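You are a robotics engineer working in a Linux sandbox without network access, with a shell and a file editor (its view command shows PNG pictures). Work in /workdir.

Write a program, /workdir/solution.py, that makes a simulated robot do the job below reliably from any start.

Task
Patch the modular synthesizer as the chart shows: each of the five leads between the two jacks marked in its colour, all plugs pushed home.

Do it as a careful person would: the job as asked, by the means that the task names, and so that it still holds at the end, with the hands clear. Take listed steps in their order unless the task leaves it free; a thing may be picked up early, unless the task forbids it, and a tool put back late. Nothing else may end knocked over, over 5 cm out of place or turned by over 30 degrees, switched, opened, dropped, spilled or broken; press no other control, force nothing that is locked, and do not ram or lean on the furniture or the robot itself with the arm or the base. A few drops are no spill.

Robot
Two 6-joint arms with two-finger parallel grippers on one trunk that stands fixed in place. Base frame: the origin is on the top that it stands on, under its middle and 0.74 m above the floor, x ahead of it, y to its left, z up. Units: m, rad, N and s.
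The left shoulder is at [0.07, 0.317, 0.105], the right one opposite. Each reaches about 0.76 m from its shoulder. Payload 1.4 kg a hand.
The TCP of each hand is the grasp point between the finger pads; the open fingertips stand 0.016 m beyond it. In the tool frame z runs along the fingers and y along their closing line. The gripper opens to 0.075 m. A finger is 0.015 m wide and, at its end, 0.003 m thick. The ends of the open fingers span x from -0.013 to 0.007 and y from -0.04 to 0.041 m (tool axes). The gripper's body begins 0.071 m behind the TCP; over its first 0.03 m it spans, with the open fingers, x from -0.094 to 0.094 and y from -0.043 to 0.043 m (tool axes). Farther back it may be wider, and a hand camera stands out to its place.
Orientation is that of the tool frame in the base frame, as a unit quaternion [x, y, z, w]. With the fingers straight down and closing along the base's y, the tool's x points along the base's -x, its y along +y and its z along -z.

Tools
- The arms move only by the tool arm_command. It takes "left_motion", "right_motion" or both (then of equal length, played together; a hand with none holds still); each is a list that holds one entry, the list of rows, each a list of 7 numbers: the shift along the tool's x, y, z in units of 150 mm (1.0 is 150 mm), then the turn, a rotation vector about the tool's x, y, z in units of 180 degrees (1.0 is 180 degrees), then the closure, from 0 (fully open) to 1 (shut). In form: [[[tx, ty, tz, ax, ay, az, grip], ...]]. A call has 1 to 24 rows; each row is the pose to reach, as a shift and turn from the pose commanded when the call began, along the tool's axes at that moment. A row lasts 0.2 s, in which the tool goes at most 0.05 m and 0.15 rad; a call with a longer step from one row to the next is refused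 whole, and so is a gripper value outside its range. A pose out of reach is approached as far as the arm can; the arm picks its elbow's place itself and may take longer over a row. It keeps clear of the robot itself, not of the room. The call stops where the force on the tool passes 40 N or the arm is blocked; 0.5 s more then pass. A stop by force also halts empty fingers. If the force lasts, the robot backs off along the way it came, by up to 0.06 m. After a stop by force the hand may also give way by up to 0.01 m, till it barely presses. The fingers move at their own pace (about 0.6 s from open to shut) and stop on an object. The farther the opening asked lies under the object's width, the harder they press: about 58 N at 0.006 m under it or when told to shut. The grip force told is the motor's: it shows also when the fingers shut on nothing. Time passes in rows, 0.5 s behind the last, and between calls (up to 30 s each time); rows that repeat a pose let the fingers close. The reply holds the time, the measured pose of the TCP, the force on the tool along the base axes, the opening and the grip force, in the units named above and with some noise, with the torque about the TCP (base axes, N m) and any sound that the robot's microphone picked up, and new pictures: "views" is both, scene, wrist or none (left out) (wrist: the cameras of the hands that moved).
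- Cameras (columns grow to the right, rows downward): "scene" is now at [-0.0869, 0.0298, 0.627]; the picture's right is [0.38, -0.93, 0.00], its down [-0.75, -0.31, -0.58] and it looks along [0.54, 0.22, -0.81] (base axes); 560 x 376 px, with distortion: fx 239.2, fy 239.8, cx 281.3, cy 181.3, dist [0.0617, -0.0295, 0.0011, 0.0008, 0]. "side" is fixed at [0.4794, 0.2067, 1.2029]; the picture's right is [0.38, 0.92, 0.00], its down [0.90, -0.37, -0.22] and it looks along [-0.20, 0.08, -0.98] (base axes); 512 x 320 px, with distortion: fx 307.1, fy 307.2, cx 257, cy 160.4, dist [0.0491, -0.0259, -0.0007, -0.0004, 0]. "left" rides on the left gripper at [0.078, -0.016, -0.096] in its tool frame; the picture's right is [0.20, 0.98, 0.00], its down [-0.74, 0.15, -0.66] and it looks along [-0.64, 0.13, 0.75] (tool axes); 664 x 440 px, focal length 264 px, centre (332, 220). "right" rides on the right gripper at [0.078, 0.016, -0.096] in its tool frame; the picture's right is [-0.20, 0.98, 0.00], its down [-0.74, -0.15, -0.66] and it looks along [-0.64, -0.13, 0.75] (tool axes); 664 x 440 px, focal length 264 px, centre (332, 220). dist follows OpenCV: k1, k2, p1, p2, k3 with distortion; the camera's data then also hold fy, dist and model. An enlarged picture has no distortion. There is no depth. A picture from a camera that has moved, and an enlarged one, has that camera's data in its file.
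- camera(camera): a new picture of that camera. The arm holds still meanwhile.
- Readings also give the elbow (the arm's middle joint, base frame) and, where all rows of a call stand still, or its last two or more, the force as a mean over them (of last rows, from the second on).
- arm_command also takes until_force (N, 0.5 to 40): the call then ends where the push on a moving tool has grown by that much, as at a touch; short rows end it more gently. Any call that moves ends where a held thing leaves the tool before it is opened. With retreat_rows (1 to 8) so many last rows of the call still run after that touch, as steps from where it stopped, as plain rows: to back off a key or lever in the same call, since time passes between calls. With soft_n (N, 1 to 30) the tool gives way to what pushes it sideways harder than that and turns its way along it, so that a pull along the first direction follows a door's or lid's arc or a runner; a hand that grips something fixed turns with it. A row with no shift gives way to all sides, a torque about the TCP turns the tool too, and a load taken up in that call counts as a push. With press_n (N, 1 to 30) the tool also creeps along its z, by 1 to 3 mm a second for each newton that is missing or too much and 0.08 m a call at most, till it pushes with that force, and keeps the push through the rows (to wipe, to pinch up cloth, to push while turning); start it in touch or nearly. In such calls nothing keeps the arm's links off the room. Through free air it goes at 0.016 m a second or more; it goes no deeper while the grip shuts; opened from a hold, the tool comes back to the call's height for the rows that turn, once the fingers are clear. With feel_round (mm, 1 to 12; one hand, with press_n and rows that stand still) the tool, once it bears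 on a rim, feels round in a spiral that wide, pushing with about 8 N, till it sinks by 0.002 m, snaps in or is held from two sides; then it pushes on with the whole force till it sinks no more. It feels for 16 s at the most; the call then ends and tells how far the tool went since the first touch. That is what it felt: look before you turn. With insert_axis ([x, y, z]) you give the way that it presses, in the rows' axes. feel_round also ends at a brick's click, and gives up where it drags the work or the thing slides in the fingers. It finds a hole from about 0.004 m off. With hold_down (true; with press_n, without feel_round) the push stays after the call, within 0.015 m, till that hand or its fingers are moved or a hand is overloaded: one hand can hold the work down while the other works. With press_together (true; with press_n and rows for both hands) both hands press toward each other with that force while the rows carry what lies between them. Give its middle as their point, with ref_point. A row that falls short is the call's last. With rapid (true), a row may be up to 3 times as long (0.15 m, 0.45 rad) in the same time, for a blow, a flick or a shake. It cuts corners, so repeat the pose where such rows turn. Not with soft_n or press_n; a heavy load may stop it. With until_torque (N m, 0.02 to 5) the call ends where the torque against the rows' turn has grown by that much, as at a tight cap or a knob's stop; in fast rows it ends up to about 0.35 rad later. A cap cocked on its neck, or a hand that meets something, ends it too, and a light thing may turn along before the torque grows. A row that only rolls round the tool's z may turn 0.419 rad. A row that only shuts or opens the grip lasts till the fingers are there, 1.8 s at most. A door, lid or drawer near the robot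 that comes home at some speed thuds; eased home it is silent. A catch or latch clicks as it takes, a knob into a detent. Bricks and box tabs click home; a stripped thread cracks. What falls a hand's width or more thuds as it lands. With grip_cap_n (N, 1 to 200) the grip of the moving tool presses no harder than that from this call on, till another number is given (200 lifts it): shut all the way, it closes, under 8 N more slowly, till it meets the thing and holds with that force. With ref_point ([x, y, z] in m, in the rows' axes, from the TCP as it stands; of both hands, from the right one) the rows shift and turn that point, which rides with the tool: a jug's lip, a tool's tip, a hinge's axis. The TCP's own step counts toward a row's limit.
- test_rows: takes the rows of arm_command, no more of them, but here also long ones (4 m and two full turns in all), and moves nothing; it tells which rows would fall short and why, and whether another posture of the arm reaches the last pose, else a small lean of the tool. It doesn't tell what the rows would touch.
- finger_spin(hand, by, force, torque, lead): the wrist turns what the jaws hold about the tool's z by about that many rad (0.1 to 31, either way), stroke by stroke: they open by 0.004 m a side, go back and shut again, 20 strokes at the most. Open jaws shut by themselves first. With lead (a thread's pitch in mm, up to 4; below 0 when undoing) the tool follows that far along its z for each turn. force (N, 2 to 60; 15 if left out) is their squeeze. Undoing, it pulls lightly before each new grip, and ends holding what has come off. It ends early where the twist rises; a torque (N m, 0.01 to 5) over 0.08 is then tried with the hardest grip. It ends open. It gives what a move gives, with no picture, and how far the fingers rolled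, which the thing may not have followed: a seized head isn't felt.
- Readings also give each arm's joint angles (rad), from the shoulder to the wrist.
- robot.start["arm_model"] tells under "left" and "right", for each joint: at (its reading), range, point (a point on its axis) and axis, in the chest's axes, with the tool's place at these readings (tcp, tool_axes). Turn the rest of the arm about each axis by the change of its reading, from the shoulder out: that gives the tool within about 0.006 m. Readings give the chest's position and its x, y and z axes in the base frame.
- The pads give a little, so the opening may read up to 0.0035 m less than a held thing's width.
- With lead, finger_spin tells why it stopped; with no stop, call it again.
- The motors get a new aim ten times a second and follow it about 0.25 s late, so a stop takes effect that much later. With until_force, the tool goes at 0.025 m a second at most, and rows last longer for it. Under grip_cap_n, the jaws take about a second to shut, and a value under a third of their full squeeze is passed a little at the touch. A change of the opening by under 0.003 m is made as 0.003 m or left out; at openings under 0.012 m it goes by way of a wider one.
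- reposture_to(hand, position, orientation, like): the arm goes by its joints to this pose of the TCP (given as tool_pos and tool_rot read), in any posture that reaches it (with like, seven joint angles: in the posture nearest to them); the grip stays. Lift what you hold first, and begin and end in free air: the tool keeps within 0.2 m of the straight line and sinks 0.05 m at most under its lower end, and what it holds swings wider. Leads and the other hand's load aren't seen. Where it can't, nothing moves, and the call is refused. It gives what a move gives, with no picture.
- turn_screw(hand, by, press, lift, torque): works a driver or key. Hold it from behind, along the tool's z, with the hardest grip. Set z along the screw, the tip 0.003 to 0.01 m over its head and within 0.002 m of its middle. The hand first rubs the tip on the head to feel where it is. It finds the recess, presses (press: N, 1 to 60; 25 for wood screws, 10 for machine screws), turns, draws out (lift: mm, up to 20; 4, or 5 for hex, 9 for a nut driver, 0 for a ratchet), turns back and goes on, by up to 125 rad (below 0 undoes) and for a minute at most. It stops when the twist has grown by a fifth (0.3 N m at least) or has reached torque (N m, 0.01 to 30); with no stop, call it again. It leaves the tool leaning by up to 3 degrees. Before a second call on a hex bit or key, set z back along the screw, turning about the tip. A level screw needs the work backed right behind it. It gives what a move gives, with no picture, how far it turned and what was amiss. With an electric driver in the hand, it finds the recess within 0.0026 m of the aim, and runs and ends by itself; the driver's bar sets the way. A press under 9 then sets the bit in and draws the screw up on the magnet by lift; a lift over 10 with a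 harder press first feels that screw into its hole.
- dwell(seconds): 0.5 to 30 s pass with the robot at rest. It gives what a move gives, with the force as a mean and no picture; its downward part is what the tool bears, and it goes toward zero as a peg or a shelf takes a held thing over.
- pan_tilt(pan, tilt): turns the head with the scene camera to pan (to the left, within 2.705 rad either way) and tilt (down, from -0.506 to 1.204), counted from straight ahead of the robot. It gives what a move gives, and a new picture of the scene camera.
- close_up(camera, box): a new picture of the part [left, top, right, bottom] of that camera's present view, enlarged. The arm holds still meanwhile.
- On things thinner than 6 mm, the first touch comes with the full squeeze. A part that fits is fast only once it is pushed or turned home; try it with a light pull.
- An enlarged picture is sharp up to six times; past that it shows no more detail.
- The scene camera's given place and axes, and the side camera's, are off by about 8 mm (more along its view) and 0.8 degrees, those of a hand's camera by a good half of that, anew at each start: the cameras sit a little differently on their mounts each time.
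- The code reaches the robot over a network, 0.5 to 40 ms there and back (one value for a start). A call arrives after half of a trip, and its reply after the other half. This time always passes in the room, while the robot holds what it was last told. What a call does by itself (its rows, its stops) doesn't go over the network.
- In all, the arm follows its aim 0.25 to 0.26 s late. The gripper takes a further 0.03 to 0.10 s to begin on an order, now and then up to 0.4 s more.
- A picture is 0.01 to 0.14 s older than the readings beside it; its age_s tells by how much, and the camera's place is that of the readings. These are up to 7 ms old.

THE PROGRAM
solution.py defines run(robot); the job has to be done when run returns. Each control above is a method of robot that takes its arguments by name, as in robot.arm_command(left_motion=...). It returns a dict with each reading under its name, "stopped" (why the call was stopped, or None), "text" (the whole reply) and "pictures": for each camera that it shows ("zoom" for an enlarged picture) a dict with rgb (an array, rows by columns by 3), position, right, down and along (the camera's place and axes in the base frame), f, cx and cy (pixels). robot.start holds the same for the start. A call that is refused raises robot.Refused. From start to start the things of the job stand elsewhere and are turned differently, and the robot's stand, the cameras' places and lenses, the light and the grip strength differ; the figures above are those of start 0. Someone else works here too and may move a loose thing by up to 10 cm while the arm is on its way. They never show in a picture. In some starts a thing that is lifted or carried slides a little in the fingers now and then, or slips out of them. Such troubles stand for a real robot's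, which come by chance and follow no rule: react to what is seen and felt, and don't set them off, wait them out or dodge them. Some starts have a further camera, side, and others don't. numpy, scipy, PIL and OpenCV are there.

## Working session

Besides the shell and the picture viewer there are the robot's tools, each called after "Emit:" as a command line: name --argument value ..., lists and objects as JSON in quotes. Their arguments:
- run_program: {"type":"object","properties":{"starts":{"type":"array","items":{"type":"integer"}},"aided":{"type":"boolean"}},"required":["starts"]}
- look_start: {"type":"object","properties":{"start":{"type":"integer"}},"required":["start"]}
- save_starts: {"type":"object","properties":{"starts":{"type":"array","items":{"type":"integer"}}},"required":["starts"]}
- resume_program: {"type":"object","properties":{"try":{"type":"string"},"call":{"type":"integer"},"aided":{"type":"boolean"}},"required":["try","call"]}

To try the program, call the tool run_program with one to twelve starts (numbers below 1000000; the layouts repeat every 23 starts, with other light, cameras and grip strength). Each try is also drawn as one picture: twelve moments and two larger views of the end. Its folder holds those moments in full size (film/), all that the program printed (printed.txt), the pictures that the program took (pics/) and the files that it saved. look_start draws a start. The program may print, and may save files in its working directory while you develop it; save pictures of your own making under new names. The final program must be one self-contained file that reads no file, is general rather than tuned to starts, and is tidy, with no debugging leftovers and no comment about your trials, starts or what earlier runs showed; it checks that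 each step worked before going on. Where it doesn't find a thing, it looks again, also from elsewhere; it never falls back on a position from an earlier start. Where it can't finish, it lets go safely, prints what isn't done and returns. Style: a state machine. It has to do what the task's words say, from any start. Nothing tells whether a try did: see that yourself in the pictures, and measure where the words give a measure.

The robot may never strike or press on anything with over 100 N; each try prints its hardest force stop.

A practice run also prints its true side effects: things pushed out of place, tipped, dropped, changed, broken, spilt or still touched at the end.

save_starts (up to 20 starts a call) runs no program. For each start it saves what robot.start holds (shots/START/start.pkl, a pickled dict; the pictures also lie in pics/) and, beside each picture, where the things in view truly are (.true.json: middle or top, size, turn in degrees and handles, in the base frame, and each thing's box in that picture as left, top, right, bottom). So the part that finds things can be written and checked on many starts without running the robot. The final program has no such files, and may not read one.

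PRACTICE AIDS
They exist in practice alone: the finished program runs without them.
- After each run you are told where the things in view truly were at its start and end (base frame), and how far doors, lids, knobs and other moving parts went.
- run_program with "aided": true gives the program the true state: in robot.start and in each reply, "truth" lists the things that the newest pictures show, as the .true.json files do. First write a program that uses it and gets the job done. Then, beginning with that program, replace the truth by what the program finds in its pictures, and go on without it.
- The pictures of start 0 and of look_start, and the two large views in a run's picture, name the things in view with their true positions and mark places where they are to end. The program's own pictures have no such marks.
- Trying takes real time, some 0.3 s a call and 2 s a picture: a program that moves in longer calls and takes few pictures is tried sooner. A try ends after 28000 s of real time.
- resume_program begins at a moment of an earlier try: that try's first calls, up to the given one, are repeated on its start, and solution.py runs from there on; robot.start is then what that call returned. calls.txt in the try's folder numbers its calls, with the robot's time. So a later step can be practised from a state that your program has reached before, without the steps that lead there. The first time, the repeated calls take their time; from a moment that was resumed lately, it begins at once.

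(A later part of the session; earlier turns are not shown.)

```bash
cd /workdir; cat src/h_job.py
```

```text
# ------------------------------------------------------------------ the job

ORDER = ["yellow", "purple", "green", "blue", "red"]
HOME_RISE, SNAG_LAG, STUCK_LAG, CLEAR_HEIGHT = 0.0017, 0.012, 0.013, 0.21
MOST_STEPS, MOST_HITCHES, MOST_SETBACKS = 1500, 12, 40
# The least opening that the fingers read when they have shut on each part of a lead.
THINNEST = {PINCH_AT: 0.0100, CORD_AT: 0.0006, SHAFT_AT: 0.0024}
# A plug that lies farther out than this may swing off the table when its lead is taken by the other end.
BRINK = 0.37
# Places round the synthesizer to look at, in the panel's frame.
SPOTS = [(0.14, 0.34), (0.06, 0.23), (0.06, -0.23), (0.12, -0.40), (0.2, 0.48), (-0.1, 0.28), (-0.1, -0.28)]
# Ways out from under a cord: a move towards the camera's side (m), a lean that way and a turn (degrees).
SHEDS = [(-0.10, -35, 0), (0.10, 25, 0), (0.03, 10, 70), (0.03, 10, -70), (-0.06, -35, 50), (-0.06, -35, -50)]


def post(arm, direction, reach, height, tilt):
    """A pose with the hand stretched out from its arm's foot, tipped outwards by `tilt` degrees."""
    return Pose(arm.kin.base + reach * heading(direction) + UP * height, hand_rot(direction + np.pi, -np.radians(tilt)))


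def plumb_line(arm, heights):
    """The poses within reach at these heights over the arm's aim."""
    return [pose for pose in (arm.kin.eased(arm.aim.shifted(UP * height)) for height in heights) if pose]


class Job:
    """The state machine. Each state is a method that returns the next state, or None at the end."""

    def __init__(self, robot):
        self.robot, self.head = robot, Head(robot)
        self.left, self.right = Arm(robot, "left"), Arm(robot, "right")
        self.room = Room([self.left, self.right])
        self.rest = {self.left: post(self.left, 1.52, 0.36, 0.18, 17), self.right: post(self.right, -0.26, 0.22, 0.22, 20)}
        self.marked, self.whereabouts, self.home = {}, {}, set()
        self.hitches, self.tries, self.presses, self.doubts = Counter(), Counter(), Counter(), Counter()
        self.setbacks = self.snags = 0
        self.clutter, self.eyes, self.shunned_rots, self.shunned_spots = np.zeros((0, 3)), [], [], []
        self.arm, self.pinch_at = self.left, PINCH_AT
        self.colour = self.jack = self.grip = self.held = self.cord = self.spot = None
        self.panel = self.head_panel = self.stance = self.outwards = None
        self.depth, self.farther = 0.0, np.zeros(3)
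        self.sighted, self.in_doubt, self.inspected = False, False, True

    # -- helpers

    def attempt(self, step, most):
        """Count a try at a step for the present plug."""
        self.tries[step] += 1
        if self.tries[step] > most:
            raise Hitch(f"too many tries to {step}")

    def holding(self):
        return self.arm.jaws == 0 and THINNEST[self.pinch_at] < self.arm.opening < 0.0165

    def check_hold(self):
        if not self.holding():
            raise Hitch("the plug has slipped")

    def seated_ends(self):
        return [jack for jack in self.marked[self.colour] if jack in self.room.seated]

    def cord_in_front(self):
        """Whether the cord has to lie on the camera's side; behind the fingers, one that runs sideways jams the swing."""
        return bool(self.seated_ends() or self.tries["jammed"])

    def proceed(self, arm, path):
        """Follow a path in stretches, the shortest among the cords; back off where something holds the hand back."""
        laden = self.held is not None and arm is self.arm
        path, k = [arm.aim] + path, 1
        while k < len(path):
            free = takewhile(lambda pose: not self.room.may_hook(arm, pose), path[k - 1:k + (3 if laden else 8)])
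            end = k + max(len(list(free)) - 1, 1)
            arm.follow(path[k:end], step=0.045, turn=0.145)
            if np.linalg.norm(arm.pose.p - arm.aim.p) > SNAG_LAG:
                arm.follow(path[max(k - 3, 0):end][::-1], step=0.045, turn=0.145)
                arm.settle()
                raise Snag(arm)
            if laden:
                self.cord = self.cord.moved(arm.aim)
                self.check_hold()
            k = end

    def travel(self, arm, goal):
        laden = self.held is not None and arm is self.arm
        path = goal and self.room.route(arm, goal, *((self.held, self.cord) if laden else ()))[0]
        if not path:
            raise Hitch("no way there")
        self.proceed(arm, path)
        if np.linalg.norm(arm.pose.p - goal.p) > 0.025:
            raise Hitch("the arm did not get there")

    def make_way(self, arm):
        """Take the other arm out of this one's way."""
        if arm is self.left and np.linalg.norm(self.right.aim.p - self.rest[self.right].p) > 0.03:
            self.travel(self.right, self.rest[self.right])
        if arm is self.right and (self.left.aim.p[1] < 0.25 or self.left.aim.p[2] < 0.15):
            self.travel(self.left, post(self.left, 0.3, 0.24, 0.27, 30))

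    def go_to_rest(self):
        for arm in (self.right, self.left):
            self.travel(arm, self.rest[arm])

    def pinch(self, grip, steps):
        """From just above a grip, go along the fingers till their tips bear, at most `steps` beyond it, and shut them."""
        arm, ahead = grip.arm, grip.arm.pose.R[:, 2]
        arm.shift(ahead * (LOW + 0.004 * bool(steps)), step=0.008)
        for _ in range(steps):
            if arm.lag(ahead) > 0.0045:
                break
            arm.shift(ahead * 0.003)
        if steps or arm.lag(ahead) > 0.0045:
            preload = 0.0025 + (grip.opening / 2 - grip.radius) * abs(arm.pose.R[2, 1])
            arm.shift(ahead * (preload - arm.lag(ahead)))
        self.pinch_at = grip.at
        arm.set_jaws(0.0, hold=2, grip_cap_n=200)

    def meet_case(self, pivot, wanted):
        """Push the lightly held plug on till its tip is felt or seen to bear on the case; tells the swing from there."""
        arm, before = self.left, self.held
        arm.go(pivot.pose(0, 0.003), step=0.008)
        for _ in range(4):
            if arm.lag(pivot.push) > 0.005 or not self.holding():
                break
            self.held = copy(before)
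            with suppress(Hitch):
                self.measure_held()
            if self.held.score > 0.65 and pivot.sign * (pitch_in_hand(before) - pitch_in_hand(self.held)) > 0.12:
                break
            self.held = before
            arm.shift(pivot.push * 0.009, step=0.005)
        ahead = (arm.pose.out(self.held.tip) - pivot.spot) @ pivot.push
        return Pivot(self.held, wanted, (pivot.spot + ahead * pivot.push) * [1, 1, 0], pivot.push, pivot.leans[0], pivot.sign)

    def swing(self, pivot, wanted):
        """Push the lightly held plug through its swing, as far as it goes with ease."""
        arm, beyond = self.left, 0.004
        for shares in ((0.1, 0.2, 0.3), (0.4, 0.5), (0.6, 0.7), (0.8, 0.9), (1.0,)):
            self.check_hold()
            self.held = plug_in_hand(self.colour, wanted + 0.1 * pivot.sign, pivot.pinch, pivot.length)
            if shares[0] > 0.1 and arm.lag(pivot.push) > STUCK_LAG:
                return
            arm.follow([pivot.pose(share, beyond) for share in shares], step=0.007, turn=0.06)
        expected = self.held
        for _ in range(3):
            self.measure_held()
            short = pivot.sign * (pitch_in_hand(self.held) - wanted)
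            if short < 0.06 or arm.lag(pivot.push) > STUCK_LAG + 0.004 * (short < 0.3):
                return
            arm.shift(pivot.push * min(short * pivot.length, 0.012), step=0.005)
            self.held = expected

    def push(self, rest, sunk, force):
        """Push the held plug down its jack, `sunk` below the command `rest`; tells how far below that it is then."""
        return self.left.bear(rest, self.held.middle, -self.panel.R[:, 2], sunk, force)

    def feed(self, force):
        """Ease the command back to where the held plug is; if its tip seems to be in the jack, after a push."""
        arm, down = self.left, -self.panel.R[:, 2]
        rest = arm.aim.shifted(-down * arm.lag(down, self.held.middle))
        if self.tip_over_jack()[2] < -0.003:
            self.push(rest, self.push(rest, 0.002, force), 1.0)
        else:
            arm.go(rest, step=0.004)

    def measure_held(self):
        """See how the plug sits in the hand; where a cord or a shadow hides it, it is taken to sit as it did just before.

        `farther` corrects its distance from the camera, where a picture tells least.
        """
        arm = self.left
        self.check_hold()
        view = arm.look(arm.pose.out(self.held.point(0.040)), 3.6)
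        view.pose = arm.mount
        held = held_plug(view, self.held.shifted(-self.farther))
        if self.held.score > 0.6 and held.score < (0.4 if held.axis @ self.held.axis > 0.85 else 0.7):
            self.held.score -= 0.1
        elif held.score < 0.4:
            raise Hitch("no plug seen in the hand")
        else:
            self.held = held.shifted(self.farther)

    def measure_panel(self, afresh=False):
        """Find the panel in the left hand's picture, `afresh` if the hand has come from elsewhere since it was seen last.

        Gives the picture, and whether it showed the panel.
        """
        view, jacks = self.left.look(), self.room.free_jacks()
        plugs = [(jack, self.room.seated[jack]) for jack in self.home]
        if afresh:
            panel, seen = panel_near(view, self.panel, self.left.pose.p, jacks, plugs)
        else:
            panel, seen = fit_panel(view, self.panel, jacks, 0.02, plugs)
        if seen:
            self.panel = panel
        elif afresh:
            raise Hitch("the jacks are not seen")
        return view, bool(seen)

    def room_near(self, arm, place):
        """The room as a hand sees it, if the case is near a place and in its sight."""
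        room = self.room
        if room.case_distance(place) > 0.06:
            return room
        panel, seen = panel_near(arm.look(), room.panel, place, room.free_jacks(), tilt_doubt=0.04)
        return room.as_seen(panel) if len(seen) > 3 and np.linalg.norm(panel.into(place) - room.panel.into(place)) < 0.028 else room

    def tip_over_jack(self):
        return self.panel.into(self.left.pose.out(self.held.tip)) - jack_place(self.jack)

    def has_entered(self):
        """Look whether the held plug's tip is down in its jack, and note it if so."""
        self.measure_panel()
        *aside, height = self.tip_over_jack()
        if height < -0.0055 and np.hypot(*aside) < 0.008:
            self.room.seated[self.jack], self.depth = self.colour, -height
        return self.jack in self.room.seated

    def choose_grip(self, plugs, room, view=None):
        """Choose a plug, a hand and a grip, to put it in or else to move it; tells whether there is any.

        With the `view` from over the present grip, the choice heeds what lies round the plug and stays near that grip.
        """
        best, detour, present = (np.inf, None), 1.0 + self.tries["move the plug"], view and self.grip
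        colours = [colour for colour in ORDER if colour != self.colour or not self.seated_ends()]
        ways = [(self.left, PINCH_AT, True, 0.0)]
        ways += [(arm, at, False, detour + 1.2 * (at != PINCH_AT)) for at in RADIUS_AT for arm in room.arms]
        for plug in plugs:
            around = room.as_seen(room.panel.shifted(room.intrusion(plug)))
            litter = litter_round(view, plug, colours) if view else ()
            risk = 2 * (1 - plug.score) + 3 * any(other.middle[0] > max(plug.middle[0], BRINK) for other in plugs)
            for arm, at, to_insert, extra in ways:
                for gaps, narrow in pad_gaps(at):
                    grip = Grip(arm, plug, at, gaps, to_insert)
                    cost = risk + extra + narrow + 0.6 * self.tries[arm.side, at]
                    cost += 0.3 * bool(present and (arm, at) != (present.arm, present.at))
                    if cost < best[0]:
                        effort, grip.pose = best_grip(around, grip, 3.0 * self.cord_in_front(),
                                                      present.pose.R if present and arm is present.arm else None,
                                                      self.shunned_rots, litter, best[0] - cost)
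                        best = (cost + effort, grip) if grip.pose else best
        if best[1]:
            self.grip, self.whereabouts[self.colour] = best[1], best[1].plug.middle
        return bool(best[1])

    def choose_cord(self, cords):
        """Choose a grip on one of these caught cords, another at each try, and the way to draw it; tells whether there is any."""
        panel, turn = self.room.panel, self.presses[self.jack] - 1
        for k in range(turn, turn + len(cords)):
            point, way, side = cords[k % len(cords)]
            lead = Plug(None, point + (CORD_AT - BARREL_MIDDLE) * way, way).moved(panel)
            self.grip = Grip(self.left, lead, CORD_AT, pad_gaps(CORD_AT)[0][0], False)
            _, self.grip.pose = best_grip(self.room, self.grip, present=self.left.pose.R)
            if self.grip.pose:
                self.outwards = panel.R @ unit((side + 0.3 * way) * [1, 1, 0] + 0.6 * UP)
                return True
        return False

    def views(self):
        """Pictures of the table, first of where the present lead is likely to be, each with the area that it shows."""
        room, likely = self.room, self.whereabouts.get(self.colour)
        right_side = room.panel.out([0.06, -0.33, -PANEL_Z])
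        if likely is None or room.panel.into(likely)[1] < -CASE_Y:
            self.make_way(self.left)
            yield self.head.look(right_side, 0.26), right_side, 0.32
        spots = [room.panel.out([x, y, -PANEL_Z]) for x, y in SPOTS]
        if likely is not None:
            spots = [likely, likely] + sorted(spots, key=lambda spot: np.linalg.norm(spot - likely))
        for spot in spots:
            arm = self.left if self.left.kin.radius(spot) < self.right.kin.radius(spot) + 0.1 else self.right
            self.make_way(arm)
            pose = lookout(room, arm, spot, self.eyes)
            if pose:
                self.travel(arm, pose)
                self.eyes.append(pose.out(arm.mount.p))
                yield arm.look(spot, 1.1), spot, 0.2
        self.go_to_rest()
        for centre, radius in ((room.panel.p, 0.2), (right_side, 0.3)):
            yield self.head.look(centre, radius), centre, radius + 0.05

    # -- states

    def survey(self):
        """Find the synthesizer and read the chart; if that fails, with the left arm elsewhere and in a wider view."""
        self.go_to_rest()
        for aside, radius in ((0.0, 0.26), (0.0, 0.36), (0.13, 0.3), (-0.13, 0.3)):
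            view, guess = self.head.look([0.28, 0.26 + aside, 0.09], radius), Pose([0.21, 0.26 + aside, PANEL_Z], np.eye(3))
            panel, seen = fit_panel(view, search_panel(view, guess, JACKS, 0.13, 0.25), JACKS, 0.01)
            reading = read_chart(view, panel) if len(seen) >= 13 else None
< truncated lines 291-435 >
...d sum(jack_place(jack)[0] for jack in self.marked[self.colour]) < 0:
            side = np.sign(room.panel.into(arm.pose.p)[1] - jack_place(self.jack)[1])
            for jack, facing in (((2 - 2 * side, 2), 75), (self.jack, 105)):
                R = hand_rot(arm.kin.outward(room.jack_point(jack)) - side * np.radians(facing))
                self.travel(arm, arm.kin.eased(upright_pose(room.panel, self.held, R, jack, height), 0.03))
        self.travel(arm, arm.kin.eased(upright_pose(room.panel, self.held, self.stance, self.jack, height), 0.03))
        arm.go(entry_pose(arm, room.panel, self.held, self.stance, self.jack, 0.02)[0], step=0.015)
        return self.take_aim

    def take_aim(self):
        """Over the jack, see where the plug sits in the hand and where the panel lies under it."""
        self.attempt("meet the jack", 5)
        arm, pitch = self.left, pitch_in_hand(self.held)
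        self.measure_held()
        self.measure_panel(afresh=True)
        tipped = max(entry_pose(arm, self.panel, self.held, self.stance, self.jack, h)[1] for h in (0.004, -ENTRY_DEPTH))
        if abs(pitch_in_hand(self.held) - pitch) > 0.14 or tipped > MOST_TIPPED:
            self.proceed(arm, plumb_line(arm, (0.02, 0.04)))
            return self.turn_plug
        return self.align

    def align(self):
        """Bring the tip just over the jack, by the hand's camera."""
        arm, arm.snapped = self.left, False
        for height in (0.012, 0.008) + (0.0055,) * 5:
            arm.go(arm.corrected(entry_pose(arm, self.panel, self.held, self.stance, self.jack, height)[0]))
            touching = arm.lag(-UP) > 0.007
            if height < 0.006 or touching:
                self.measure_panel()
                miss = np.hypot(*self.tip_over_jack()[:2])
                if miss < 0.0008 or touching:
                    break
        return self.enter if miss < 0.0025 else self.back_off

    def enter(self):
        """Feed the tip into the jack, as far as it goes with a light push."""
        arm = self.left
        arm.go(arm.corrected(entry_pose(arm, self.panel, self.held, self.stance, self.jack, -ENTRY_DEPTH)[0]), step=0.003)
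        self.feed(ENTRY_FORCE)
        if self.has_entered():
            return self.check
        height, eye = self.tip_over_jack()[2], self.panel.into(arm.pose.out(arm.mount.p))[2]
        if abs(height) < 0.0055:
            change = (self.held.tip - arm.mount.p) * height / (eye - height)
            self.held, self.farther = self.held.shifted(change), self.farther + change
        return self.feel

    def feel(self):
        """Let the tip, which bears on the jack's rim, feel round for the hole."""
        arm = self.left
        with suppress(Hitch):
            arm.go(arm.aim, hold=2, press_n=ENTRY_FORCE, feel_round=4 + self.tries["meet the jack"],
                   insert_axis=[float(v) for v in -self.panel.R[:, 2] @ arm.aim.R])
        arm.settle()
        self.feed(1.5 * ENTRY_FORCE)
        return self.check if self.has_entered() else self.back_off

    def back_off(self):
        """Lift the tip off the panel for a new try; if it does not come up, it is in the jack after all."""
        arm, start = self.left, self.left.pose
        arm.go(start.shifted(0.006 * self.panel.R[:, 2]), step=0.004)
        if arm.lag(UP) > 0.0045 and np.hypot(*self.tip_over_jack()[:2]) < 0.005:
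            arm.go(start)
            self.room.seated[self.jack], self.depth = self.colour, 0.009
            return self.check
        arm.follow([start.shifted(0.012 * self.panel.R[:, 2]),
                    entry_pose(arm, self.panel, self.held, self.stance, self.jack, 0.02)[0]], step=0.008)
        return self.take_aim

    def revisit(self):
        """Come down over a plug that stands in its jack but is not home."""
        arm, room = self.left, self.room
        self.arm, self.pinch_at, self.panel, self.depth, arm.snapped = arm, PINCH_AT, room.panel, ENTRY_DEPTH, False
        facings = arm.kin.outward(room.jack_point(self.jack)) + np.radians(np.arange(75, 286, 15))
        holds = press_holds(room, arm, room.panel, self.colour, facings, self.jack)
        if not holds:
            raise Hitch("the jack is out of reach")
        _, hold, R = min(holds, key=lambda option: option[0] + shunning(option[2], self.shunned_rots))
        self.shunned_rots.append(R)
        self.make_way(arm)
        arm.jaws = REGRIP_OPENING
        self.travel(arm, arm.kin.eased(upright_pose(room.panel, hold, R, self.jack, 0.06), 0.03))
        arm.go(entry_pose(arm, room.panel, hold, R, self.jack, 0.03)[0], step=0.015)
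        self.measure_panel(afresh=True)
        arm.go(arm.corrected(entry_pose(arm, self.panel, hold, R, self.jack, 0.0)[0]), step=0.008)
        self.held = hold
        return self.check

    def check(self):
        """Open the fingers, so that the plug stands free in its jack, and see whether it is home."""
        arm = self.left
        arm.set_jaws(REGRIP_OPENING + 0.002)
        view, seen = self.measure_panel()
        plug = standing_plug(view, self.colour, self.panel, self.jack)
        self.sighted = seen and plug.score > 0.4
        if self.sighted:
            self.depth = min(SHAFT_LENGTH - plug.rise, SHAFT_LENGTH)
        if arm.snapped and not (self.sighted and plug.rise > 2 * HOME_RISE) \
                or self.sighted and plug.rise < HOME_RISE and self.presses[self.jack] > 1 and self.tries["press the plug home"]:
            return self.withdraw
        if self.tries["press the plug home"] and self.depth > SHAFT_LENGTH - 0.008 \
                and self.choose_cord(caught_cords(view, self.panel, self.jack)):
            return self.free_cord
        return self.regrip

    def free_cord(self):
        """Draw out the cord that is caught under the standing plug's barrel and keeps it from going home."""
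        arm, self.held = self.left, None
        self.hitches[self.colour] += 1
        self.proceed(arm, plumb_line(arm, (0.02, 0.04)))
        self.travel(arm, hover_pose(arm, self.grip.pose))
        self.panel = self.room.panel
        self.measure_panel(afresh=True)
        low = backed(self.panel * self.room.panel.inverse() * self.grip.pose, LOW)
        arm.go(arm.corrected(low), step=0.015)
        arm.go(arm.corrected(low))
        self.pinch(self.grip, 4)
        if self.holding():
            rest, drawn = arm.pose.shifted(0.002 * UP), 0.0
            for force in np.arange(2.0, CORD_FORCE + 1, 2.0):
                drawn = max(arm.bear(rest, PINCH, self.outwards, drawn, force), 0.0)
                if drawn > 0.015:
                    break
            arm.go(Pose(arm.pose.p + 0.006 * UP, rest.R), step=0.008, turn=0.06)
        arm.set_jaws(REGRIP_OPENING)
        return self.lift_clear

    def regrip(self):
        """Take the standing plug anew, so that the fingers do not jam it in the jack."""
        arm, room = self.left, self.room
        self.attempt("press the plug home", 5)
        facings = bearing(arm.pose.R[:, 0]) + np.radians(np.arange(-24, 25, 8))
        holds = [(cost + turn_between(R, arm.pose.R), hold, R)
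                 for cost, hold, R in press_holds(room, arm, self.panel, self.colour, facings, self.jack)]
        if not holds:
            raise Hitch("no room to press the plug")
        holds.sort(key=lambda option: option[0])
        for _, hold, R in holds[:12] + holds[:1]:
            if arm.reaches([pressing_pose(arm, self.panel, hold, R, self.jack, SHAFT_LENGTH, FULL_FORCE)]):
                break
        self.held = hold
        target = upright_pose(self.panel, hold, R, self.jack, -min(self.depth + 0.004 * self.tries["missed"], SHAFT_LENGTH))
        arm.go(arm.corrected(target), step=0.006, turn=0.06)
        arm.go(arm.corrected(target))
        arm.set_jaws(0.0, hold=2)
        if self.holding():
            return self.press
        if self.depth == SHAFT_LENGTH and not self.sighted:
            del room.seated[self.jack]
            raise Hitch("the plug has left the jack")
        self.depth = SHAFT_LENGTH
        self.tries["missed"] += 1
        return self.check

    def press(self):
        """Push straight down the jack, harder and harder, till the plug snaps home."""
        arm, arm.snapped = self.left, False
        rest, sunk, force = arm.aim, 0.0, ENTRY_FORCE
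        self.presses[self.jack] += 1
        with suppress(Hitch):
            for _ in range(16):
                before, done = sunk, arm.snapped
                sunk = self.push(rest, sunk + 0.002, force)
                spare = MOST_FORCE - max(force, arm.force)
                if done or spare < 1.5 and sunk - before < 0.001 or self.depth + sunk > SHAFT_LENGTH + 0.008:
                    break
                force = max(force, 18.0) if arm.snapped else force + min(5.0 * (sunk - before < 0.003), spare / 2 + 0.5)
            sunk = self.push(rest, sunk, 2.0)
        self.depth = min(self.depth + sunk, SHAFT_LENGTH)
        return self.check

    def withdraw(self):
        """Note the plug as home, and where the panel lies as the left arm reckons it; if that is far off, it may have moved."""
        room = self.room
        shift = (self.panel.out(jack_place(self.jack) + 0.1 * UP) - room.jack_point(self.jack)) * [1, 1, 0]
        if self.home and (np.linalg.norm(shift) > 0.02 or abs(bearing(room.panel.R.T @ self.panel.R[:, 0])) > 0.14):
            self.in_doubt = True
        else:
            room.shift(shift * 1.5 / (1 + len(room.seated)))
        self.home.add(self.jack)
        self.held, self.setbacks, self.eyes, self.shunned_spots = None, 0, [], []
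        side = np.sign(room.panel.into(self.whereabouts.get(self.colour, room.panel.p))[1])
        self.whereabouts[self.colour] = room.panel.out([0.07, side * (CASE_Y + 0.07), -PANEL_Z])
        return self.lift_clear

    def lift_clear(self):
        """Raise the empty hand over the cords."""
        self.proceed(self.arm, plumb_line(self.arm, np.arange(0.02, CLEAR_HEIGHT + 0.01 - self.arm.aim.p[2], 0.02)))
        return self.choose_lead

    def shed(self):
        """Slip the hand out from under a cord that lies over it: sink, tip and move aside."""
        arm = self.arm
        ahead, lean, turn = SHEDS[self.snags % len(SHEDS)]
        self.snags += 1
        start, facing = arm.kin.eased(arm.aim, 0.0) or arm.pose, bearing(arm.aim.R[:, 0])
        for share in (1.0, 0.7, 0.4):
            place = (start.p + share * ahead * heading(facing)) * [1, 1, 0] + 0.145 * UP
            goal = arm.kin.eased(Pose(place, hand_rot(facing + share * np.radians(turn), share * np.radians(lean))))
            if goal and self.room.clearance(arm, goal, arm.jaws) > 0.005:
                self.proceed(arm, arm.kin.sweep([start, goal]))
                break
        return self.lift_clear

    def recover(self):
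        """After a hitch: lay a held plug on the table or, failing that, on what is below it; open the fingers."""
        arm, self.pinch_at = self.arm, CORD_AT
        if self.held is not None and self.holding() and self.jack not in self.room.seated:
            self.tries["recover"] += 1
            if self.tries["recover"] == 1:
                self.tries["move the plug"] = 0
                arm.set_jaws(0.0, grip_cap_n=200)
                self.proceed(arm, plumb_line(arm, (0.015, 0.03)))
                return self.lay_down
            if self.tries["recover"] == 2:
                self.proceed(arm, list(takewhile(lambda pose: self.room.clearance(arm, pose, 0.014, self.held) > 0.002,
                                                 plumb_line(arm, -np.arange(0.01, 0.3, 0.01)))))
        if self.held is not None:
            self.whereabouts[self.colour], self.held = arm.pose.p * [1, 1, 0], None
        arm.set_jaws(WORK_OPENING, grip_cap_n=200)
        return self.lift_clear

    def inspect(self):
        """With the arms out of the way, see whether the synthesizer has moved and how the plugs sit."""
        room = self.room
        self.go_to_rest()
        self.in_doubt, self.inspected = False, True
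        view = self.head.look(room.panel.p + 0.02 * UP, 0.18)
        panel, rings = fit_panel(view, search_panel(view, self.head_panel, room.free_jacks(), 0.1, 0.2), JACKS, 0.01)
        if len(rings.keys() & room.free_jacks()) < 0.6 * len(room.free_jacks()):
            return self.choose_lead
        shift, turn = (panel.p - self.head_panel.p) * [1, 1, 0], bearing(self.head_panel.R.T @ panel.R[:, 0])
        if np.linalg.norm(shift) > 0.007 or abs(turn) > 0.04:
            self.head_panel, room.panel = panel, Pose(room.panel.p + shift, exp_rot(UP * turn) @ room.panel.R)
        plugs = {jack: standing_plug(view, colour, panel, jack) for colour in ORDER for jack in self.marked[colour]}
        usual = np.median([plug.rise for plug in plugs.values() if plug.score > 0.6] + [0.0008] * 2)
        for jack, plug in plugs.items():
            bare = rings.get(jack, 0) > 0.85
            if bare and plug.score < 0.4:
                room.seated.pop(jack, None)
                self.home.discard(jack)
            elif plug.score > 0.6 and not bare:
                room.seated[jack] = plug.colour
                if jack in self.home and plug.rise > usual + 0.0012 * (1 + self.doubts[jack]):
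                    self.doubts[jack] += 1
                    self.home.discard(jack)
        return self.choose_lead

    def finish(self):
        """Park the arms; the left one turned back, which takes its shoulder farthest from the cords."""
        self.go_to_rest()
        self.travel(self.left, post(self.left, 2.4, 0.29, 0.24, 25))
        return None

    def after(self, trouble):
        """The state that follows a hitch."""
        self.setbacks, self.in_doubt = self.setbacks + 1, bool(self.marked)
        if self.setbacks > MOST_SETBACKS and self.held is None:
            return None
        if isinstance(trouble, Snag) and self.held is None:
            self.arm = trouble.args[0]
            if self.room.seated and self.arm is self.left:
                return self.shed
        if isinstance(trouble, Snag) and self.spot is not None:
            self.shunned_spots += [self.spot, self.spot]
        self.hitches[self.colour] += 1
        return self.recover

    def report(self):
        if not self.marked:
            print("Not done: the synthesizer or its chart was not found, so no lead is patched.")
        for colour, jacks in self.marked.items():
            missing = sum(jack not in self.home for jack in jacks)
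            if missing:
                print(f"Not done: {missing} of the {colour} lead's two plugs not home.")


def run(robot):
    job = Job(robot)
    state, steps = job.survey, 0
    while state is not None:
        steps += 1
        if steps == MOST_STEPS:
            job.hitches.update(dict.fromkeys(ORDER, MOST_HITCHES))
        try:
            state = state()
        except (Hitch, robot.Refused, ValueError, cv2.error) as trouble:
            state = job.after(trouble)
    job.report()
```

```bash
cd /workdir; sed -n 288,440p src/h_job.py
```

```text
            view, guess = self.head.look([0.28, 0.26 + aside, 0.09], radius), Pose([0.21, 0.26 + aside, PANEL_Z], np.eye(3))
            panel, seen = fit_panel(view, search_panel(view, guess, JACKS, 0.13, 0.25), JACKS, 0.01)
            reading = read_chart(view, panel) if len(seen) >= 13 else None
            if reading:
                sight = panel.p - view.pose.p
                self.head_panel, self.room.panel = panel, Pose(panel.p, exp_rot(UP * bearing(panel.R[:, 0])))
                self.room.chart, self.marked = reading
                self.room.shift(sight * (PANEL_Z - panel.p[2]) / sight[2])
                return self.choose_lead
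            self.travel(self.left, post(self.left, 1.75, 0.42, 0.14, 20))
        return self.finish

    def choose_lead(self):
        if not self.marked:
            return self.survey
        self.tries.clear()
        leads = [colour for colour in ORDER
                 if self.hitches[colour] < MOST_HITCHES and not self.home.issuperset(self.marked[colour])]
        if self.in_doubt or not leads and not self.inspected:
            return self.inspect
        if not leads:
            return self.finish
        self.colour, self.inspected = min(leads, key=lambda colour: self.hitches[colour] // 5), False
        self.jack = next((jack for jack in self.seated_ends() if jack not in self.home), None)
        return self.revisit if self.jack else self.search

    def search(self):
        self.attempt("find the plug", 6)
        for view, centre, half in self.views():
            if self.choose_grip(self.room.loose_plugs(view, self.colour, centre, half)[:2], self.room):
                self.clutter = self.room.clutter(view, self.colour)
                return self.approach
        self.hitches[self.colour] += 2
        raise Hitch("no plug found that can be taken")

    def approach(self):
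        """Come over the plug, and choose the grip anew by what the hand sees there."""
        self.attempt("reach the plug", 10)
        before, place = self.grip, self.grip.plug.middle
        arm = self.arm = before.arm
        self.make_way(arm)
        arm.jaws = WORK_OPENING
        self.travel(arm, hover_pose(arm, before.pose))
        view = arm.look(place, 1.5)
        arm.calibrate(view)
        plugs = self.room.loose_plugs(view, self.colour, place, 0.09, before.plug)[:2]
        if not (plugs and self.choose_grip(plugs, self.room_near(arm, plugs[0].middle), view)):
            self.shunned_rots.append(before.pose.R)
            return self.search
        return self.close_in if self.grip.is_near(before) else self.approach

    def close_in(self):
        """Come down to just over the plug, and look once more."""
        arm, plug = self.arm, self.grip.plug
        arm.jaws = self.grip.opening
        arm.go(backed(self.grip.pose, LOW))
        plugs = self.room.loose_plugs(arm.look(plug.middle, 2.0), self.colour, plug.middle, 0.04, plug)
        misses = [np.linalg.norm(seen.middle - plug.middle) + 0.02 * np.linalg.norm(seen.axis - plug.axis) for seen in plugs]
        if plugs and min(misses) < 0.02:
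            self.grip = self.grip.renewed(self.room, plugs[np.argmin(misses)])
        elif plugs and plugs[0].score > plug.score - 0.1 and self.choose_grip(plugs[:1], self.room):
            arm.go(hover_pose(arm, arm.aim.shifted(LOW * arm.aim.R[:, 2])))
            return self.approach
        arm.go(backed(self.grip.pose, LOW))
        arm.go(arm.corrected(backed(self.grip.pose, LOW)))
        return self.take

    def take(self):
        arm, grip, self.snags, self.farther, self.spot = self.arm, self.grip, 0, np.zeros(3), None
        way_up = [backed(grip.pose, LOW), hover_pose(arm, grip.pose)]
        self.pinch(grip, min(2 * self.tries[arm.side, grip.at], 4) if grip.afloat(self.room) else 5)
        if not self.holding():
            self.tries[arm.side, grip.at] += 1
            self.shunned_rots.append(grip.pose.R)
            arm.set_jaws(max(grip.opening, arm.opening + 0.006))
            arm.follow(way_up)
            return self.approach
        self.held = plug_in_hand(self.colour, pitch_in_hand(grip.plug.moved(grip.pose.inverse())), PINCH, grip.at)
        seated, self.shunned_rots = self.seated_ends(), []
        end = self.room.jack_point(seated[0], PLUG_LENGTH - SHAFT_LENGTH) if seated else grip.plug.point(0.15)
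        self.cord = Cord(arm.kin, arm.aim, end, bool(seated), wrap(bearing(-grip.plug.axis) - bearing(end - arm.aim.p)))
        self.proceed(arm, way_up)
        return self.choose_jack if grip.to_insert else self.lay_down

    def lay_down(self):
        """Put the held plug on the table, where the left hand can take it afresh."""
        self.attempt("move the plug", 4)
        arm = self.arm
        drop = best_drop(self.room, arm, self.held, self.cord, self.clutter, self.cord_in_front())
        if drop is None:
            raise Hitch("no place to lay the plug")
        plug = self.held.moved(drop)
        self.travel(arm, hover_pose(arm, drop))
        self.whereabouts[self.colour] = plug.middle
        arm.follow([backed(drop, LOW), drop], step=0.012)
        arm.set_jaws(WORK_OPENING)
        self.held = None
        arm.follow([backed(drop, LOW), hover_pose(arm, drop)])
        if self.in_doubt:
            return self.lift_clear
        self.make_way(self.left)
        plug = Plug(self.colour, plug.middle * [1, 1, 0] + UP * BARREL_RADIUS, heading(bearing(plug.axis)), 1.0)
        return self.approach if self.choose_grip([plug], self.room) else self.search

    def choose_jack(self):
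        """The first plug of a lead goes where it leaves the second one near the case, with cord to spare."""
        side = np.sign(self.room.panel.into(self.grip.plug.middle)[1])
        free = [jack for jack in self.marked[self.colour] if jack not in self.room.seated]
        self.jack = min(free, key=lambda jack: abs(CASE_Y - side * jack_place(jack)[1] - 0.11))
        self.measure_held()
        return self.turn_plug

    def turn_plug(self):
        """Swing the plug in the fingers, against a side of the case, till it points along them."""
        arm, room, swings = self.left, self.room, self.tries["turn the plug"]
        inwards = -heading(arm.kin.outward(room.jack_point(self.jack)))
        panel = self.panel if self.tries["meet the jack"] else room.panel.shifted(0.008 * inwards)
        wanted = np.radians(np.interp(arm.kin.radius(panel.out(jack_place(self.jack))), [0.09, 0.145], [0, 7]))
        if -0.25 < pitch_in_hand(self.held) < 0.5:
            ideal = plug_in_hand(self.colour, wanted, pinch_on(self.held), np.linalg.norm(self.held.tip - pinch_on(self.held)))
            cost, self.stance = best_stance(room, arm, panel, self.held, self.cord, self.jack)
            if cost < best_stance(room, arm, panel, ideal, self.cord, self.jack)[0] + 0.4 * (swings + 1):
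                return self.carry
        if swings > self.tries["jammed"] and pitch_in_hand(self.held) > 0.4:
            self.tries["jammed"] = swings
            return self.lay_down
        self.attempt("turn the plug", 5)
        pivot = best_pivot(room, arm, self.held, self.cord, wanted, self.clutter, self.shunned_spots)
        if pivot is None:
            raise Hitch("no room to turn the plug")
        self.travel(arm, pivot.pose(0, -0.022))
        arm.set_jaws(0.0, grip_cap_n=2)
        with suppress(Hitch):
            self.swing(self.meet_case(pivot, wanted), wanted)
        arm.set_jaws(0.0, hold=1, grip_cap_n=200)
        self.spot, retreats = pivot.spot, [arm.aim.shifted(-pivot.push * (arm.lag(pivot.push) + back)) for back in (0.07, 0.05, 0.025)]
        arm.go(next((pose for pose in retreats[:-1] if room.overhang(arm, pivot.pose(1)) and room.clearance(arm, pose, 0.014) > 0.01
                     and self.cord.moved(pose).strain(self.held) < 0.005), retreats[-1]), step=0.015)
        self.measure_held()
        if pitch_in_hand(self.held) < -0.25:
            self.shunned_spots.append(pivot.spot)
        return self.turn_plug

    def carry(self):
        """Bring the plug over its jack; where the loop could fall against the arm's foot, with the cord turned away from it."""
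        arm, room = self.left, self.room
        self.panel, height = room.panel, 0.06 if room.seated else 0.035
        if self.cord.fixed and not self.tries["meet the jack"] and sum(jack_place(jack)[0] for jack in self.marked[self.colour]) < 0:
            side = np.sign(room.panel.into(arm.pose.p)[1] - jack_place(self.jack)[1])
            for jack, facing in (((2 - 2 * side, 2), 75), (self.jack, 105)):
                R = hand_rot(arm.kin.outward(room.jack_point(jack)) - side * np.radians(facing))
                self.travel(arm, arm.kin.eased(upright_pose(room.panel, self.held, R, jack, height), 0.03))
        self.travel(arm, arm.kin.eased(upright_pose(room.panel, self.held, self.stance, self.jack, height), 0.03))
```

```bash
cd /workdir; cat src/g_plan.py; cat s2.sh seg.sh
```

```text
# ------------------------------------------------------------------ choosing grips and places

WORK_OPENING, REGRIP_OPENING, HOVER, LOW = 0.033, 0.024, 0.065, 0.022
MOST_PITCH, LAST_SLANT, MOST_TIPPED = np.radians([104, 14, 13])
ENTRY_DEPTH, ENTRY_FORCE, FULL_FORCE, MOST_FORCE, CORD_FORCE = 0.012, 9.0, 30.0, 37.0, 12.0


def tightness(gap):
    """The cost of coming near to things."""
    return 40 * np.maximum(0.015 - gap, 0)


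def shunning(rots, shunned):
    """The cost of orientations that are like those which did not work."""
    return 0.5 * sum(turn_between(rots, R) < 0.4 for R in shunned)


def backed(pose, distance):
    """The pose drawn back along the fingers."""
    return pose.shifted(-distance * pose.R[:, 2])


class Grip:
    """How the hand of `arm` takes a plug, `at` a distance behind its tip; `gaps` are those to the two open pads.

    With `to_insert`, the plug is to be swung along the fingers and put in; otherwise it is only to be moved.
    """

    def __init__(self, arm, plug, at, gaps, to_insert, pose=None):
        self.arm, self.plug, self.at, self.gaps, self.to_insert, self.pose = arm, plug, at, gaps, to_insert, pose
        self.point, self.radius = plug.point(at), RADIUS_AT[at]
        self.opening = 2 * self.radius + sum(gaps)

    def afloat(self, room):
        """Whether the lead hangs so high there that the fingers need not go down to what is under it."""
        return self.point[2] - room.level_at(self.point) > (0.022 if abs(self.plug.axis[2]) > 0.35 else 0.04)

    def places(self, room, rots):
        """For each orientation, the tool's place with the lead between the pads and, unless it is afloat, the fingertips down."""
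        places = self.point - rots @ (PINCH + [0, (self.gaps[0] - self.gaps[1]) / 2, 0])
        if self.afloat(room):
            return places + 0.004 * rots[:, :, 2]
        corners = [(FINGER_END[k] + [0, self.radius + 0.001, 0]) * [1, side, 1] for k in range(3) for side in (-1, 1)]
        sunk = max(room.level_at(self.point), self.point[2] - 0.011) - places[:, 2] - (rots[:, 2] @ np.transpose(corners)).min(axis=1)
        return places - (sunk / np.maximum(-rots[:, 2, 2], 0.5))[:, None] * rots[:, :, 2]

    def renewed(self, room, plug):
        """The same grip on the plug as it is seen now."""
        grip = Grip(self.arm, plug, self.at, self.gaps, self.to_insert)
        grip.pose = Pose(grip.places(room, self.pose.R[None])[0], self.pose.R)
        return grip

    def is_near(self, other):
        return self.arm is other.arm and turn_between(self.pose.R, other.pose.R) < 0.6 \
            and np.linalg.norm(self.pose.p - other.pose.p) < 0.06

    def litter_cost(self, litter, rots):
        """The cost of other leads' parts that lie under the fingers or between them."""
        x, y = (rots[:, :, k] @ (litter - self.point).T for k in (0, 1))
        low, high = self.radius + np.array(self.gaps) + 0.004
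        return np.minimum(0.06 * np.sum((np.abs(x) < 0.012) & (y > -low) & (y < high), axis=1), 4.0)


def pad_gaps(at):
    """The ways to open the fingers round a part of a lead, each with its cost: wide, narrow, or close on one side."""
    wide = WORK_OPENING / 2 - RADIUS_AT[at]
    return [((wide, wide), 0.0), ((0.005, 0.005), 0.4), ((0.0015, 0.009), 0.7), ((0.009, 0.0015), 0.7)]


def hover_pose(arm, pose):
    """From where a grip's pose is approached: back along the fingers, tipped as far as the reach demands."""
    return arm.kin.eased(backed(pose, HOVER)) or backed(pose, LOW)


def grip_room(room, arm, pose, opening):
    """The least gap on the way down to a grip's pose."""
    if arm.kin.slack(pose) < 0.04 or arm.kin.slack(backed(pose, LOW)) < 0.02:
        return -1.0
    gap = room.clearance(arm, pose, opening, touching=True)
    if gap < 0:
        return gap
    return min(gap, *(room.clearance(arm, *stage, touching=True) for stage in
                      ((pose, 0.004), (backed(pose, LOW), opening), (hover_pose(arm, pose), opening))))


GRIP_ROTS = np.array([exp_rot(heading(facing) * roll) @ hand_rot(facing, lean)
                      for facing in np.radians(np.arange(0, 360, 8)) for lean in np.radians(np.arange(-40, 31, 8))
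                      for roll in np.radians(np.arange(-32, 33, 8))])


def best_grip(room, grip, forwards=0.0, present=None, shunned=(), litter=(), limit=np.inf):
    """The cost and tool pose of the best way to make a grip, if there is one that costs less than `limit`.

    `forwards` is the cost of having the tip of a plug to insert on the camera's side. The hand's orientation
    stays near the `present` one and away from those `shunned`, and the fingers keep off the `litter`.
    """
    arm, axis = grip.arm, grip.plug.axis
    rots = exp_rot(UP * bearing(axis)) @ GRIP_ROTS
    x, y, z = (axis @ rots).T
    skew, pitch, roll = np.abs(np.arcsin(np.clip(y, -1, 1))), np.arctan2(x, z), np.abs(np.arcsin(rots[:, 2, 1]))
    end_on = np.abs(rots @ unit(backed(Pose(PINCH, np.eye(3)), -2 * LOW).p - arm.mount.p) @ axis)
    costs = 1.0 * skew + 2.5 * skew ** 2 + (0.4 if grip.afloat(room) else 1.0) * (1.2 * roll + 2 * roll ** 2) \
        + 0.3 * np.abs(np.arcsin(rots[:, 2, 0])) + 12 * np.maximum(end_on - 0.87, 0) + np.where(skew > 0.55, np.inf, 0)
    if grip.to_insert:
        costs += 0.6 * np.maximum(np.abs(pitch) - 1.25, 0) + 0.2 * (pitch < -0.2) + forwards * (pitch > 0.4) \
            + np.where(np.abs(pitch) > MOST_PITCH, np.inf, 0)
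    if present is not None:
        costs += 0.3 * turn_between(rots, present)
    costs += shunning(rots, shunned)
    rots, costs = rots[costs < limit], costs[costs < limit]
    if len(litter):
        costs += grip.litter_cost(litter, rots)
    places, (spheres, radii) = grip.places(room, rots), hand_spheres(arm, Pose(0 * UP, np.eye(3)), grip.opening)
    points = places[:, None] + np.swapaxes(rots @ spheres.T, 1, 2)
    gaps = (np.minimum(room.distance(points), room.case_distance(points) + BRUSH * (radii < 0.006)) - radii)
    gaps = gaps[:, 8 * bool(room.level_at(grip.point)):].min(axis=1)
    bounds, best = costs + np.where(gaps > 0, tightness(gaps), np.inf), (limit, None)
    for k in np.argsort(bounds):
        if bounds[k] >= best[0]:
            break
        pose = Pose(places[k], rots[k])
        gap = grip_room(room, arm, pose, grip.opening)
        if gap > 0:
            best = cheapest([best, (costs[k] + tightness(gap) + 2 * max(0.12 - arm.kin.slack(backed(pose, LOW)), 0), pose)])
    return best


def best_drop(room, arm, held, cord, clutter, outwards):
    """The tool pose that lays a held plug on the table, at a free place that the left hand reaches with ease.

    With `outwards`, the plug points away from that arm, whose hand can then take it with the cord on the camera's side.
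    """
    left, now = room.arms[0], held.moved(arm.pose)
    places, rots = [], []
    for x in np.arange(-0.06, 0.13, 0.02):
        for y in np.outer([-1, 1], CASE_Y + np.arange(0.06, 0.19, 0.02)).ravel():
            place = room.panel.out([x, y, -PANEL_Z])
            cost = 1.5 * np.linalg.norm(place - now.middle) + 2 * (abs(y) - CASE_Y) \
                + 8 * max(abs(left.kin.radius(place) - 0.31) - 0.05, 0)
            cost += 20 * cord.fixed * max(np.linalg.norm(place - cord.end) - 0.7 * CORD_LENGTH, 0)
            if len(clutter):
                cost += 20 * max(0.055 - np.linalg.norm(clutter - place, axis=1).min(), 0)
            places.append((cost, place))
    for facing in bearing(arm.pose.R[:, 0]) + np.radians(np.arange(0, 360, 15)):
        for lean in np.radians(np.arange(-40, 31, 10)):
            R = hand_rot(facing, lean)
            rots.append((0.35 * turn_between(R, arm.pose.R) + 1.5 * abs((R @ held.axis)[2]), R))
    costs = np.add.outer([cost for cost, _ in places], [cost for cost, _ in rots])
    pointing = np.array([bearing(R @ held.axis) for _, R in rots])
    for row, (_, place) in zip(costs, places):
        row += 0.6 * cord.fixed * np.abs(wrap(pointing - bearing(place - cord.end))) \
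            + 3 * outwards * np.maximum(np.abs(wrap(pointing - left.kin.outward(place))) - 1.5, 0)
    best = (np.inf, None)
    for i, j in zip(*np.unravel_index(np.argsort(costs, axis=None)[:6000], costs.shape)):
        if costs[i, j] >= best[0]:
            break
        R = rots[j][1]
        drop = Pose(places[i][1] - R @ held.middle, R)
        lowest = min(drop.out([held.tip, held.point(PLUG_LENGTH)])[:, 2].min() - 0.003, -BARREL_RADIUS,
                     drop.out(FINGER_END)[:, 2].min() - 0.001)
        drop = drop.shifted(-UP * lowest)
        gap = grip_room(room, arm, drop, WORK_OPENING) - BRUSH
        if gap > 0.003:
            ends = drop.out([held.tip, held.point(PLUG_LENGTH + 0.02)])
            cost = costs[i, j] + 30 * max(0.012 - gap, 0) + 30 * max(0.025 - room.case_distance(ends).min(), 0) \
                + 20 * cord.moved(drop).strain(held)
            best = cheapest([best, (cost, drop)])
    return best[1]


def lookout(room, arm, spot, earlier):
    """A pose with a clear view of the table round a spot, from elsewhere than the `earlier` eyes."""
    around = spot * [1, 1, 0] + grid(*[np.linspace(-0.08, 0.08, 7)] * 2).reshape(-1, 3)
    around = around[room.case_distance(around) > 0.005]
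    sight, options = arm.mount.R @ unit([0, -0.2, 1]), []
    for facing, lean, distance in product(np.radians(np.arange(0, 360, 15)), np.radians(np.arange(-36, 37, 12)), (0.26, 0.33)):
        R = hand_rot(facing, lean)
        eye = spot - distance * R @ sight
        pose = Pose(eye - R @ arm.mount.p, R)
        cost = 2 * (1 + (R @ sight)[2]) + distance + 0.5 * np.linalg.norm(pose.p - arm.aim.p) \
            + 0.1 * abs(arm.kin.facing(pose) - arm.kin.facing(arm.aim)) + 5 * max(0.12 - pose.p[2], 0) \
            + sum(8 * max(0.12 - np.linalg.norm(eye - other), 0) for other in earlier)
        options.append((cost + 3 * (1 - room.in_sight(eye, around, 0).sum() / max(len(around), 1)), pose))
    for _, pose in sorted(options, key=lambda option: option[0]):
        if arm.kin.slack(pose) > 0.1 and room.clearance(arm, pose, arm.jaws) > 0.025 \
                and room.cord_distance(hand_spheres(arm, pose, arm.jaws)[0]).min() > 0.01:
            return pose
    return None


class Pivot:
    """A swing of a lightly held plug about its tip, which bears on a side of the case, till it is nearly upright.

    The hand pushes along `push`. Slants of the plug and leans of the fingers are counted towards it.
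    """

    def __init__(self, held, wanted, spot, push, first_lean, sign=None):
        self.pinch, self.push = pinch_on(held), push
        self.length = np.linalg.norm(held.tip - self.pinch)
        self.spot = spot + UP * np.clip(0.082 - self.length, 0.031, 0.042)
        self.sign = sign or np.sign(pitch_in_hand(held) - wanted)
        self.leans = first_lean, LAST_SLANT - self.sign * wanted
        self.slant = self.sign * pitch_in_hand(held) + first_lean

    def pose(self, share, beyond=0.0):
        """The tool pose after a share of the swing, pushed on by `beyond`."""
        slant = np.interp(share, [0, 0.8], [max(self.slant, LAST_SLANT), LAST_SLANT])
        R = hand_rot(bearing(self.sign * self.push), self.sign * np.interp(share, [0.4, 1], self.leans))
        pinch = self.spot + self.length * (UP * np.cos(slant) - self.push * np.sin(slant))
        return Pose(pinch + beyond * self.push - R @ self.pinch, R)


def best_pivot(room, arm, held, cord, wanted, clutter, shunned):
    """The best way to swing a held plug to the pitch `wanted`, off the `shunned` spots; None if there is no room for it."""
    faces = [([x, side * (CASE_Y + 0.003)], [0, -side], 2 * abs(x - 0.04)) for side in (-1, 1) for x in np.arange(-0.04, 0.11, 0.02)]
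    faces += [([CASE_X[0] - 0.003, y], [1, 0], 0.8 - 0.5 * cord.fixed) for y in np.outer([-1, 1], [0.10, 0.12, 0.135]).ravel()]
    options = []
    for (place, inwards, cost), skew, lean in product(faces, np.radians(np.arange(-36, 37, 9)), np.radians(np.arange(-30, 21, 10))):
        pivot = Pivot(held, wanted, room.panel.out([*place, -PANEL_Z]), exp_rot(UP * skew) @ room.panel.R @ [*inwards, 0], lean)
        start = pivot.pose(0, -0.022)
        trailing = cord.moved(start)
        if LAST_SLANT < pivot.slant < 1.5 and trailing.strain(held) < 0.025:
            cost += 1.2 * max(pivot.slant - 0.95, 0) + 0.5 * abs(lean - pivot.leans[1]) + 0.5 * abs(skew) + skew ** 2 \
                + 2 * np.linalg.norm(start.p - arm.pose.p) + 25 * trailing.strain(held) + 0.15 * max(abs(trailing.winding) - np.pi, 0)
            cost += 0.5 * sum(np.linalg.norm((spot - pivot.spot)[:2]) < 0.03 for spot in shunned) \
                + 1.2 * room.overhang(arm, pivot.pose(1))
            cost += 0.6 * np.any(np.linalg.norm((clutter - pivot.spot + 0.02 * pivot.push)[:, :2], axis=1) < 0.03)
            options.append((cost, pivot))
    best = (np.inf, None)
    for cost, pivot in sorted(options, key=lambda option: option[0]):
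        if cost >= best[0]:
            break
        slack = min(arm.kin.slack(pivot.pose(*at)) for at in ((0, -0.022), (0, 0.015), (1, 0.02), (1, -0.03)))
        if slack > 0.03:
            gap = min(room.clearance(arm, pivot.pose(*at), 0.014) + extra
                      for *at, extra in ((0, -0.022, 0), (0, 0, 0), (0.4, 0, 0.004), (1, 0, 0.008)))
            if gap > 0:
                best = cheapest([best, (cost + 60 * max(0.014 - gap, 0) + 3 * max(0.1 - slack, 0), pivot)])
    return best[1]


def upright_pose(panel, held, R, jack, height):
    """The tool pose nearest to `R` that holds the plug square to the panel, its tip at a height over a jack."""
    R = least_rot(R @ held.axis, -panel.R[:, 2]) @ R
    return Pose(panel.out(jack_place(jack) + UP * height) - R @ held.tip, R)


def entry_pose(arm, panel, held, R, jack, height):
    """The upright pose, tipped about the plug's tip as little as the reach demands, and by what angle."""
    pose = upright_pose(panel, held, R, jack, height)
    tip, hinge = pose.out(held.tip), np.cross(heading(arm.kin.outward(pose.out(arm.kin.wrist))), UP)
    for angle in np.radians(sorted(np.arange(-7, 36), key=abs)):
        R = exp_rot(hinge * angle) @ pose.R
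        if arm.kin.slack(Pose(tip - R @ held.tip, R)) > 0.02:
            return Pose(tip - R @ held.tip, R), abs(angle)
    return pose, np.inf


def pressing_pose(arm, panel, held, R, jack, depth, force):
    """The command that pushes the held plug straight down a jack, in which it is `depth` deep."""
    return arm.kin.loaded(upright_pose(panel, held, R, jack, -depth), held.middle, -force * panel.R[:, 2])


def press_holds(room, arm, panel, colour, facings, jack):
    """Ways to hold a plug that stands in a jack for pressing it home, as (cost, plug in the hand, orientation).

    `panel` is where the arm reckons the panel to be.
    """
    holds = []
    for facing, pitch in product(facings, np.radians(np.arange(-24, 25, 4))):
        hold = plug_in_hand(colour, pitch, PINCH + [0.001, 0, 0], PINCH_AT + 0.002)
        pose = upright_pose(panel, hold, hand_rot(facing, -pitch), jack, -SHAFT_LENGTH)
        gap = room.as_seen(panel).clearance(arm, pose, REGRIP_OPENING, ignore=jack, reach=-0.1)
        if gap > 0:
            slack = min(arm.kin.slack(pressing_pose(arm, panel, hold, pose.R, jack, SHAFT_LENGTH, FULL_FORCE)),
                        arm.kin.slack(pose.shifted((SHAFT_LENGTH - ENTRY_DEPTH) * UP)) + 0.05)
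            cost = 0.8 * abs(pitch) + 60 * max(0.01 - gap, 0) + 6 * max(0.15 - slack, 0) + 20 * max(0.02 - slack, 0)
            holds.append((cost, hold, pose.R))
    return holds


def best_stance(room, arm, panel, held, cord, jack):
    """The cost and orientation of the hand's best stance for putting the held plug into a jack of the panel."""
    options = []
    for facing in arm.kin.outward(room.jack_point(jack)) + np.radians(np.arange(75, 286, 7)):
        R = hand_rot(facing, -pitch_in_hand(held))
        (above, tipped), (entered, bent) = (entry_pose(arm, panel, held, R, jack, h) for h in (0.004, -ENTRY_DEPTH))
        gap = min(room.as_seen(panel).clearance(arm, pose, REGRIP_OPENING) for pose in (above, entered))
        if gap > 0 and max(tipped, bent) < MOST_TIPPED:
            slack = arm.kin.slack(arm.kin.loaded(entered, held.middle, -ENTRY_FORCE * UP))
            cost = 60 * max(0.012 - gap, 0) + 4 * max(0.12 - slack, 0) + 3 * tipped + 8 * bent
            trailing = cord.moved(above)
            options.append((cost + 0.15 * abs(trailing.winding) + 25 * trailing.strain(held), facing, R))
    best = (np.inf, None)
    for cost, facing, R in sorted(options, key=lambda option: option[0])[:10]:
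        holds = press_holds(room, arm, panel, held.colour, [facing], jack) if cost < best[0] else []
        if holds:
            best = cheapest([best, (cost + cheapest(holds)[0], R)])
    return best
#!/bin/bash
./st.sh $1 | sed 's/search://g; s/appr clos/ac/g; s/alig ente regr pres lift/OK/g; s/ carr / /g; s/reco lift/rl/g' | tr '\n' ' ' | sed 's/ \+/ /g'; echo
#!/bin/bash
# seg.sh RUN FROM TO : log between state headers with these call numbers
./lg.sh $1 | awk -v a=$2 -v b=$3 '/^==/{f=($5>=a&&$5<b)} f' | grep -v "${X:-route\|pic call}"
```

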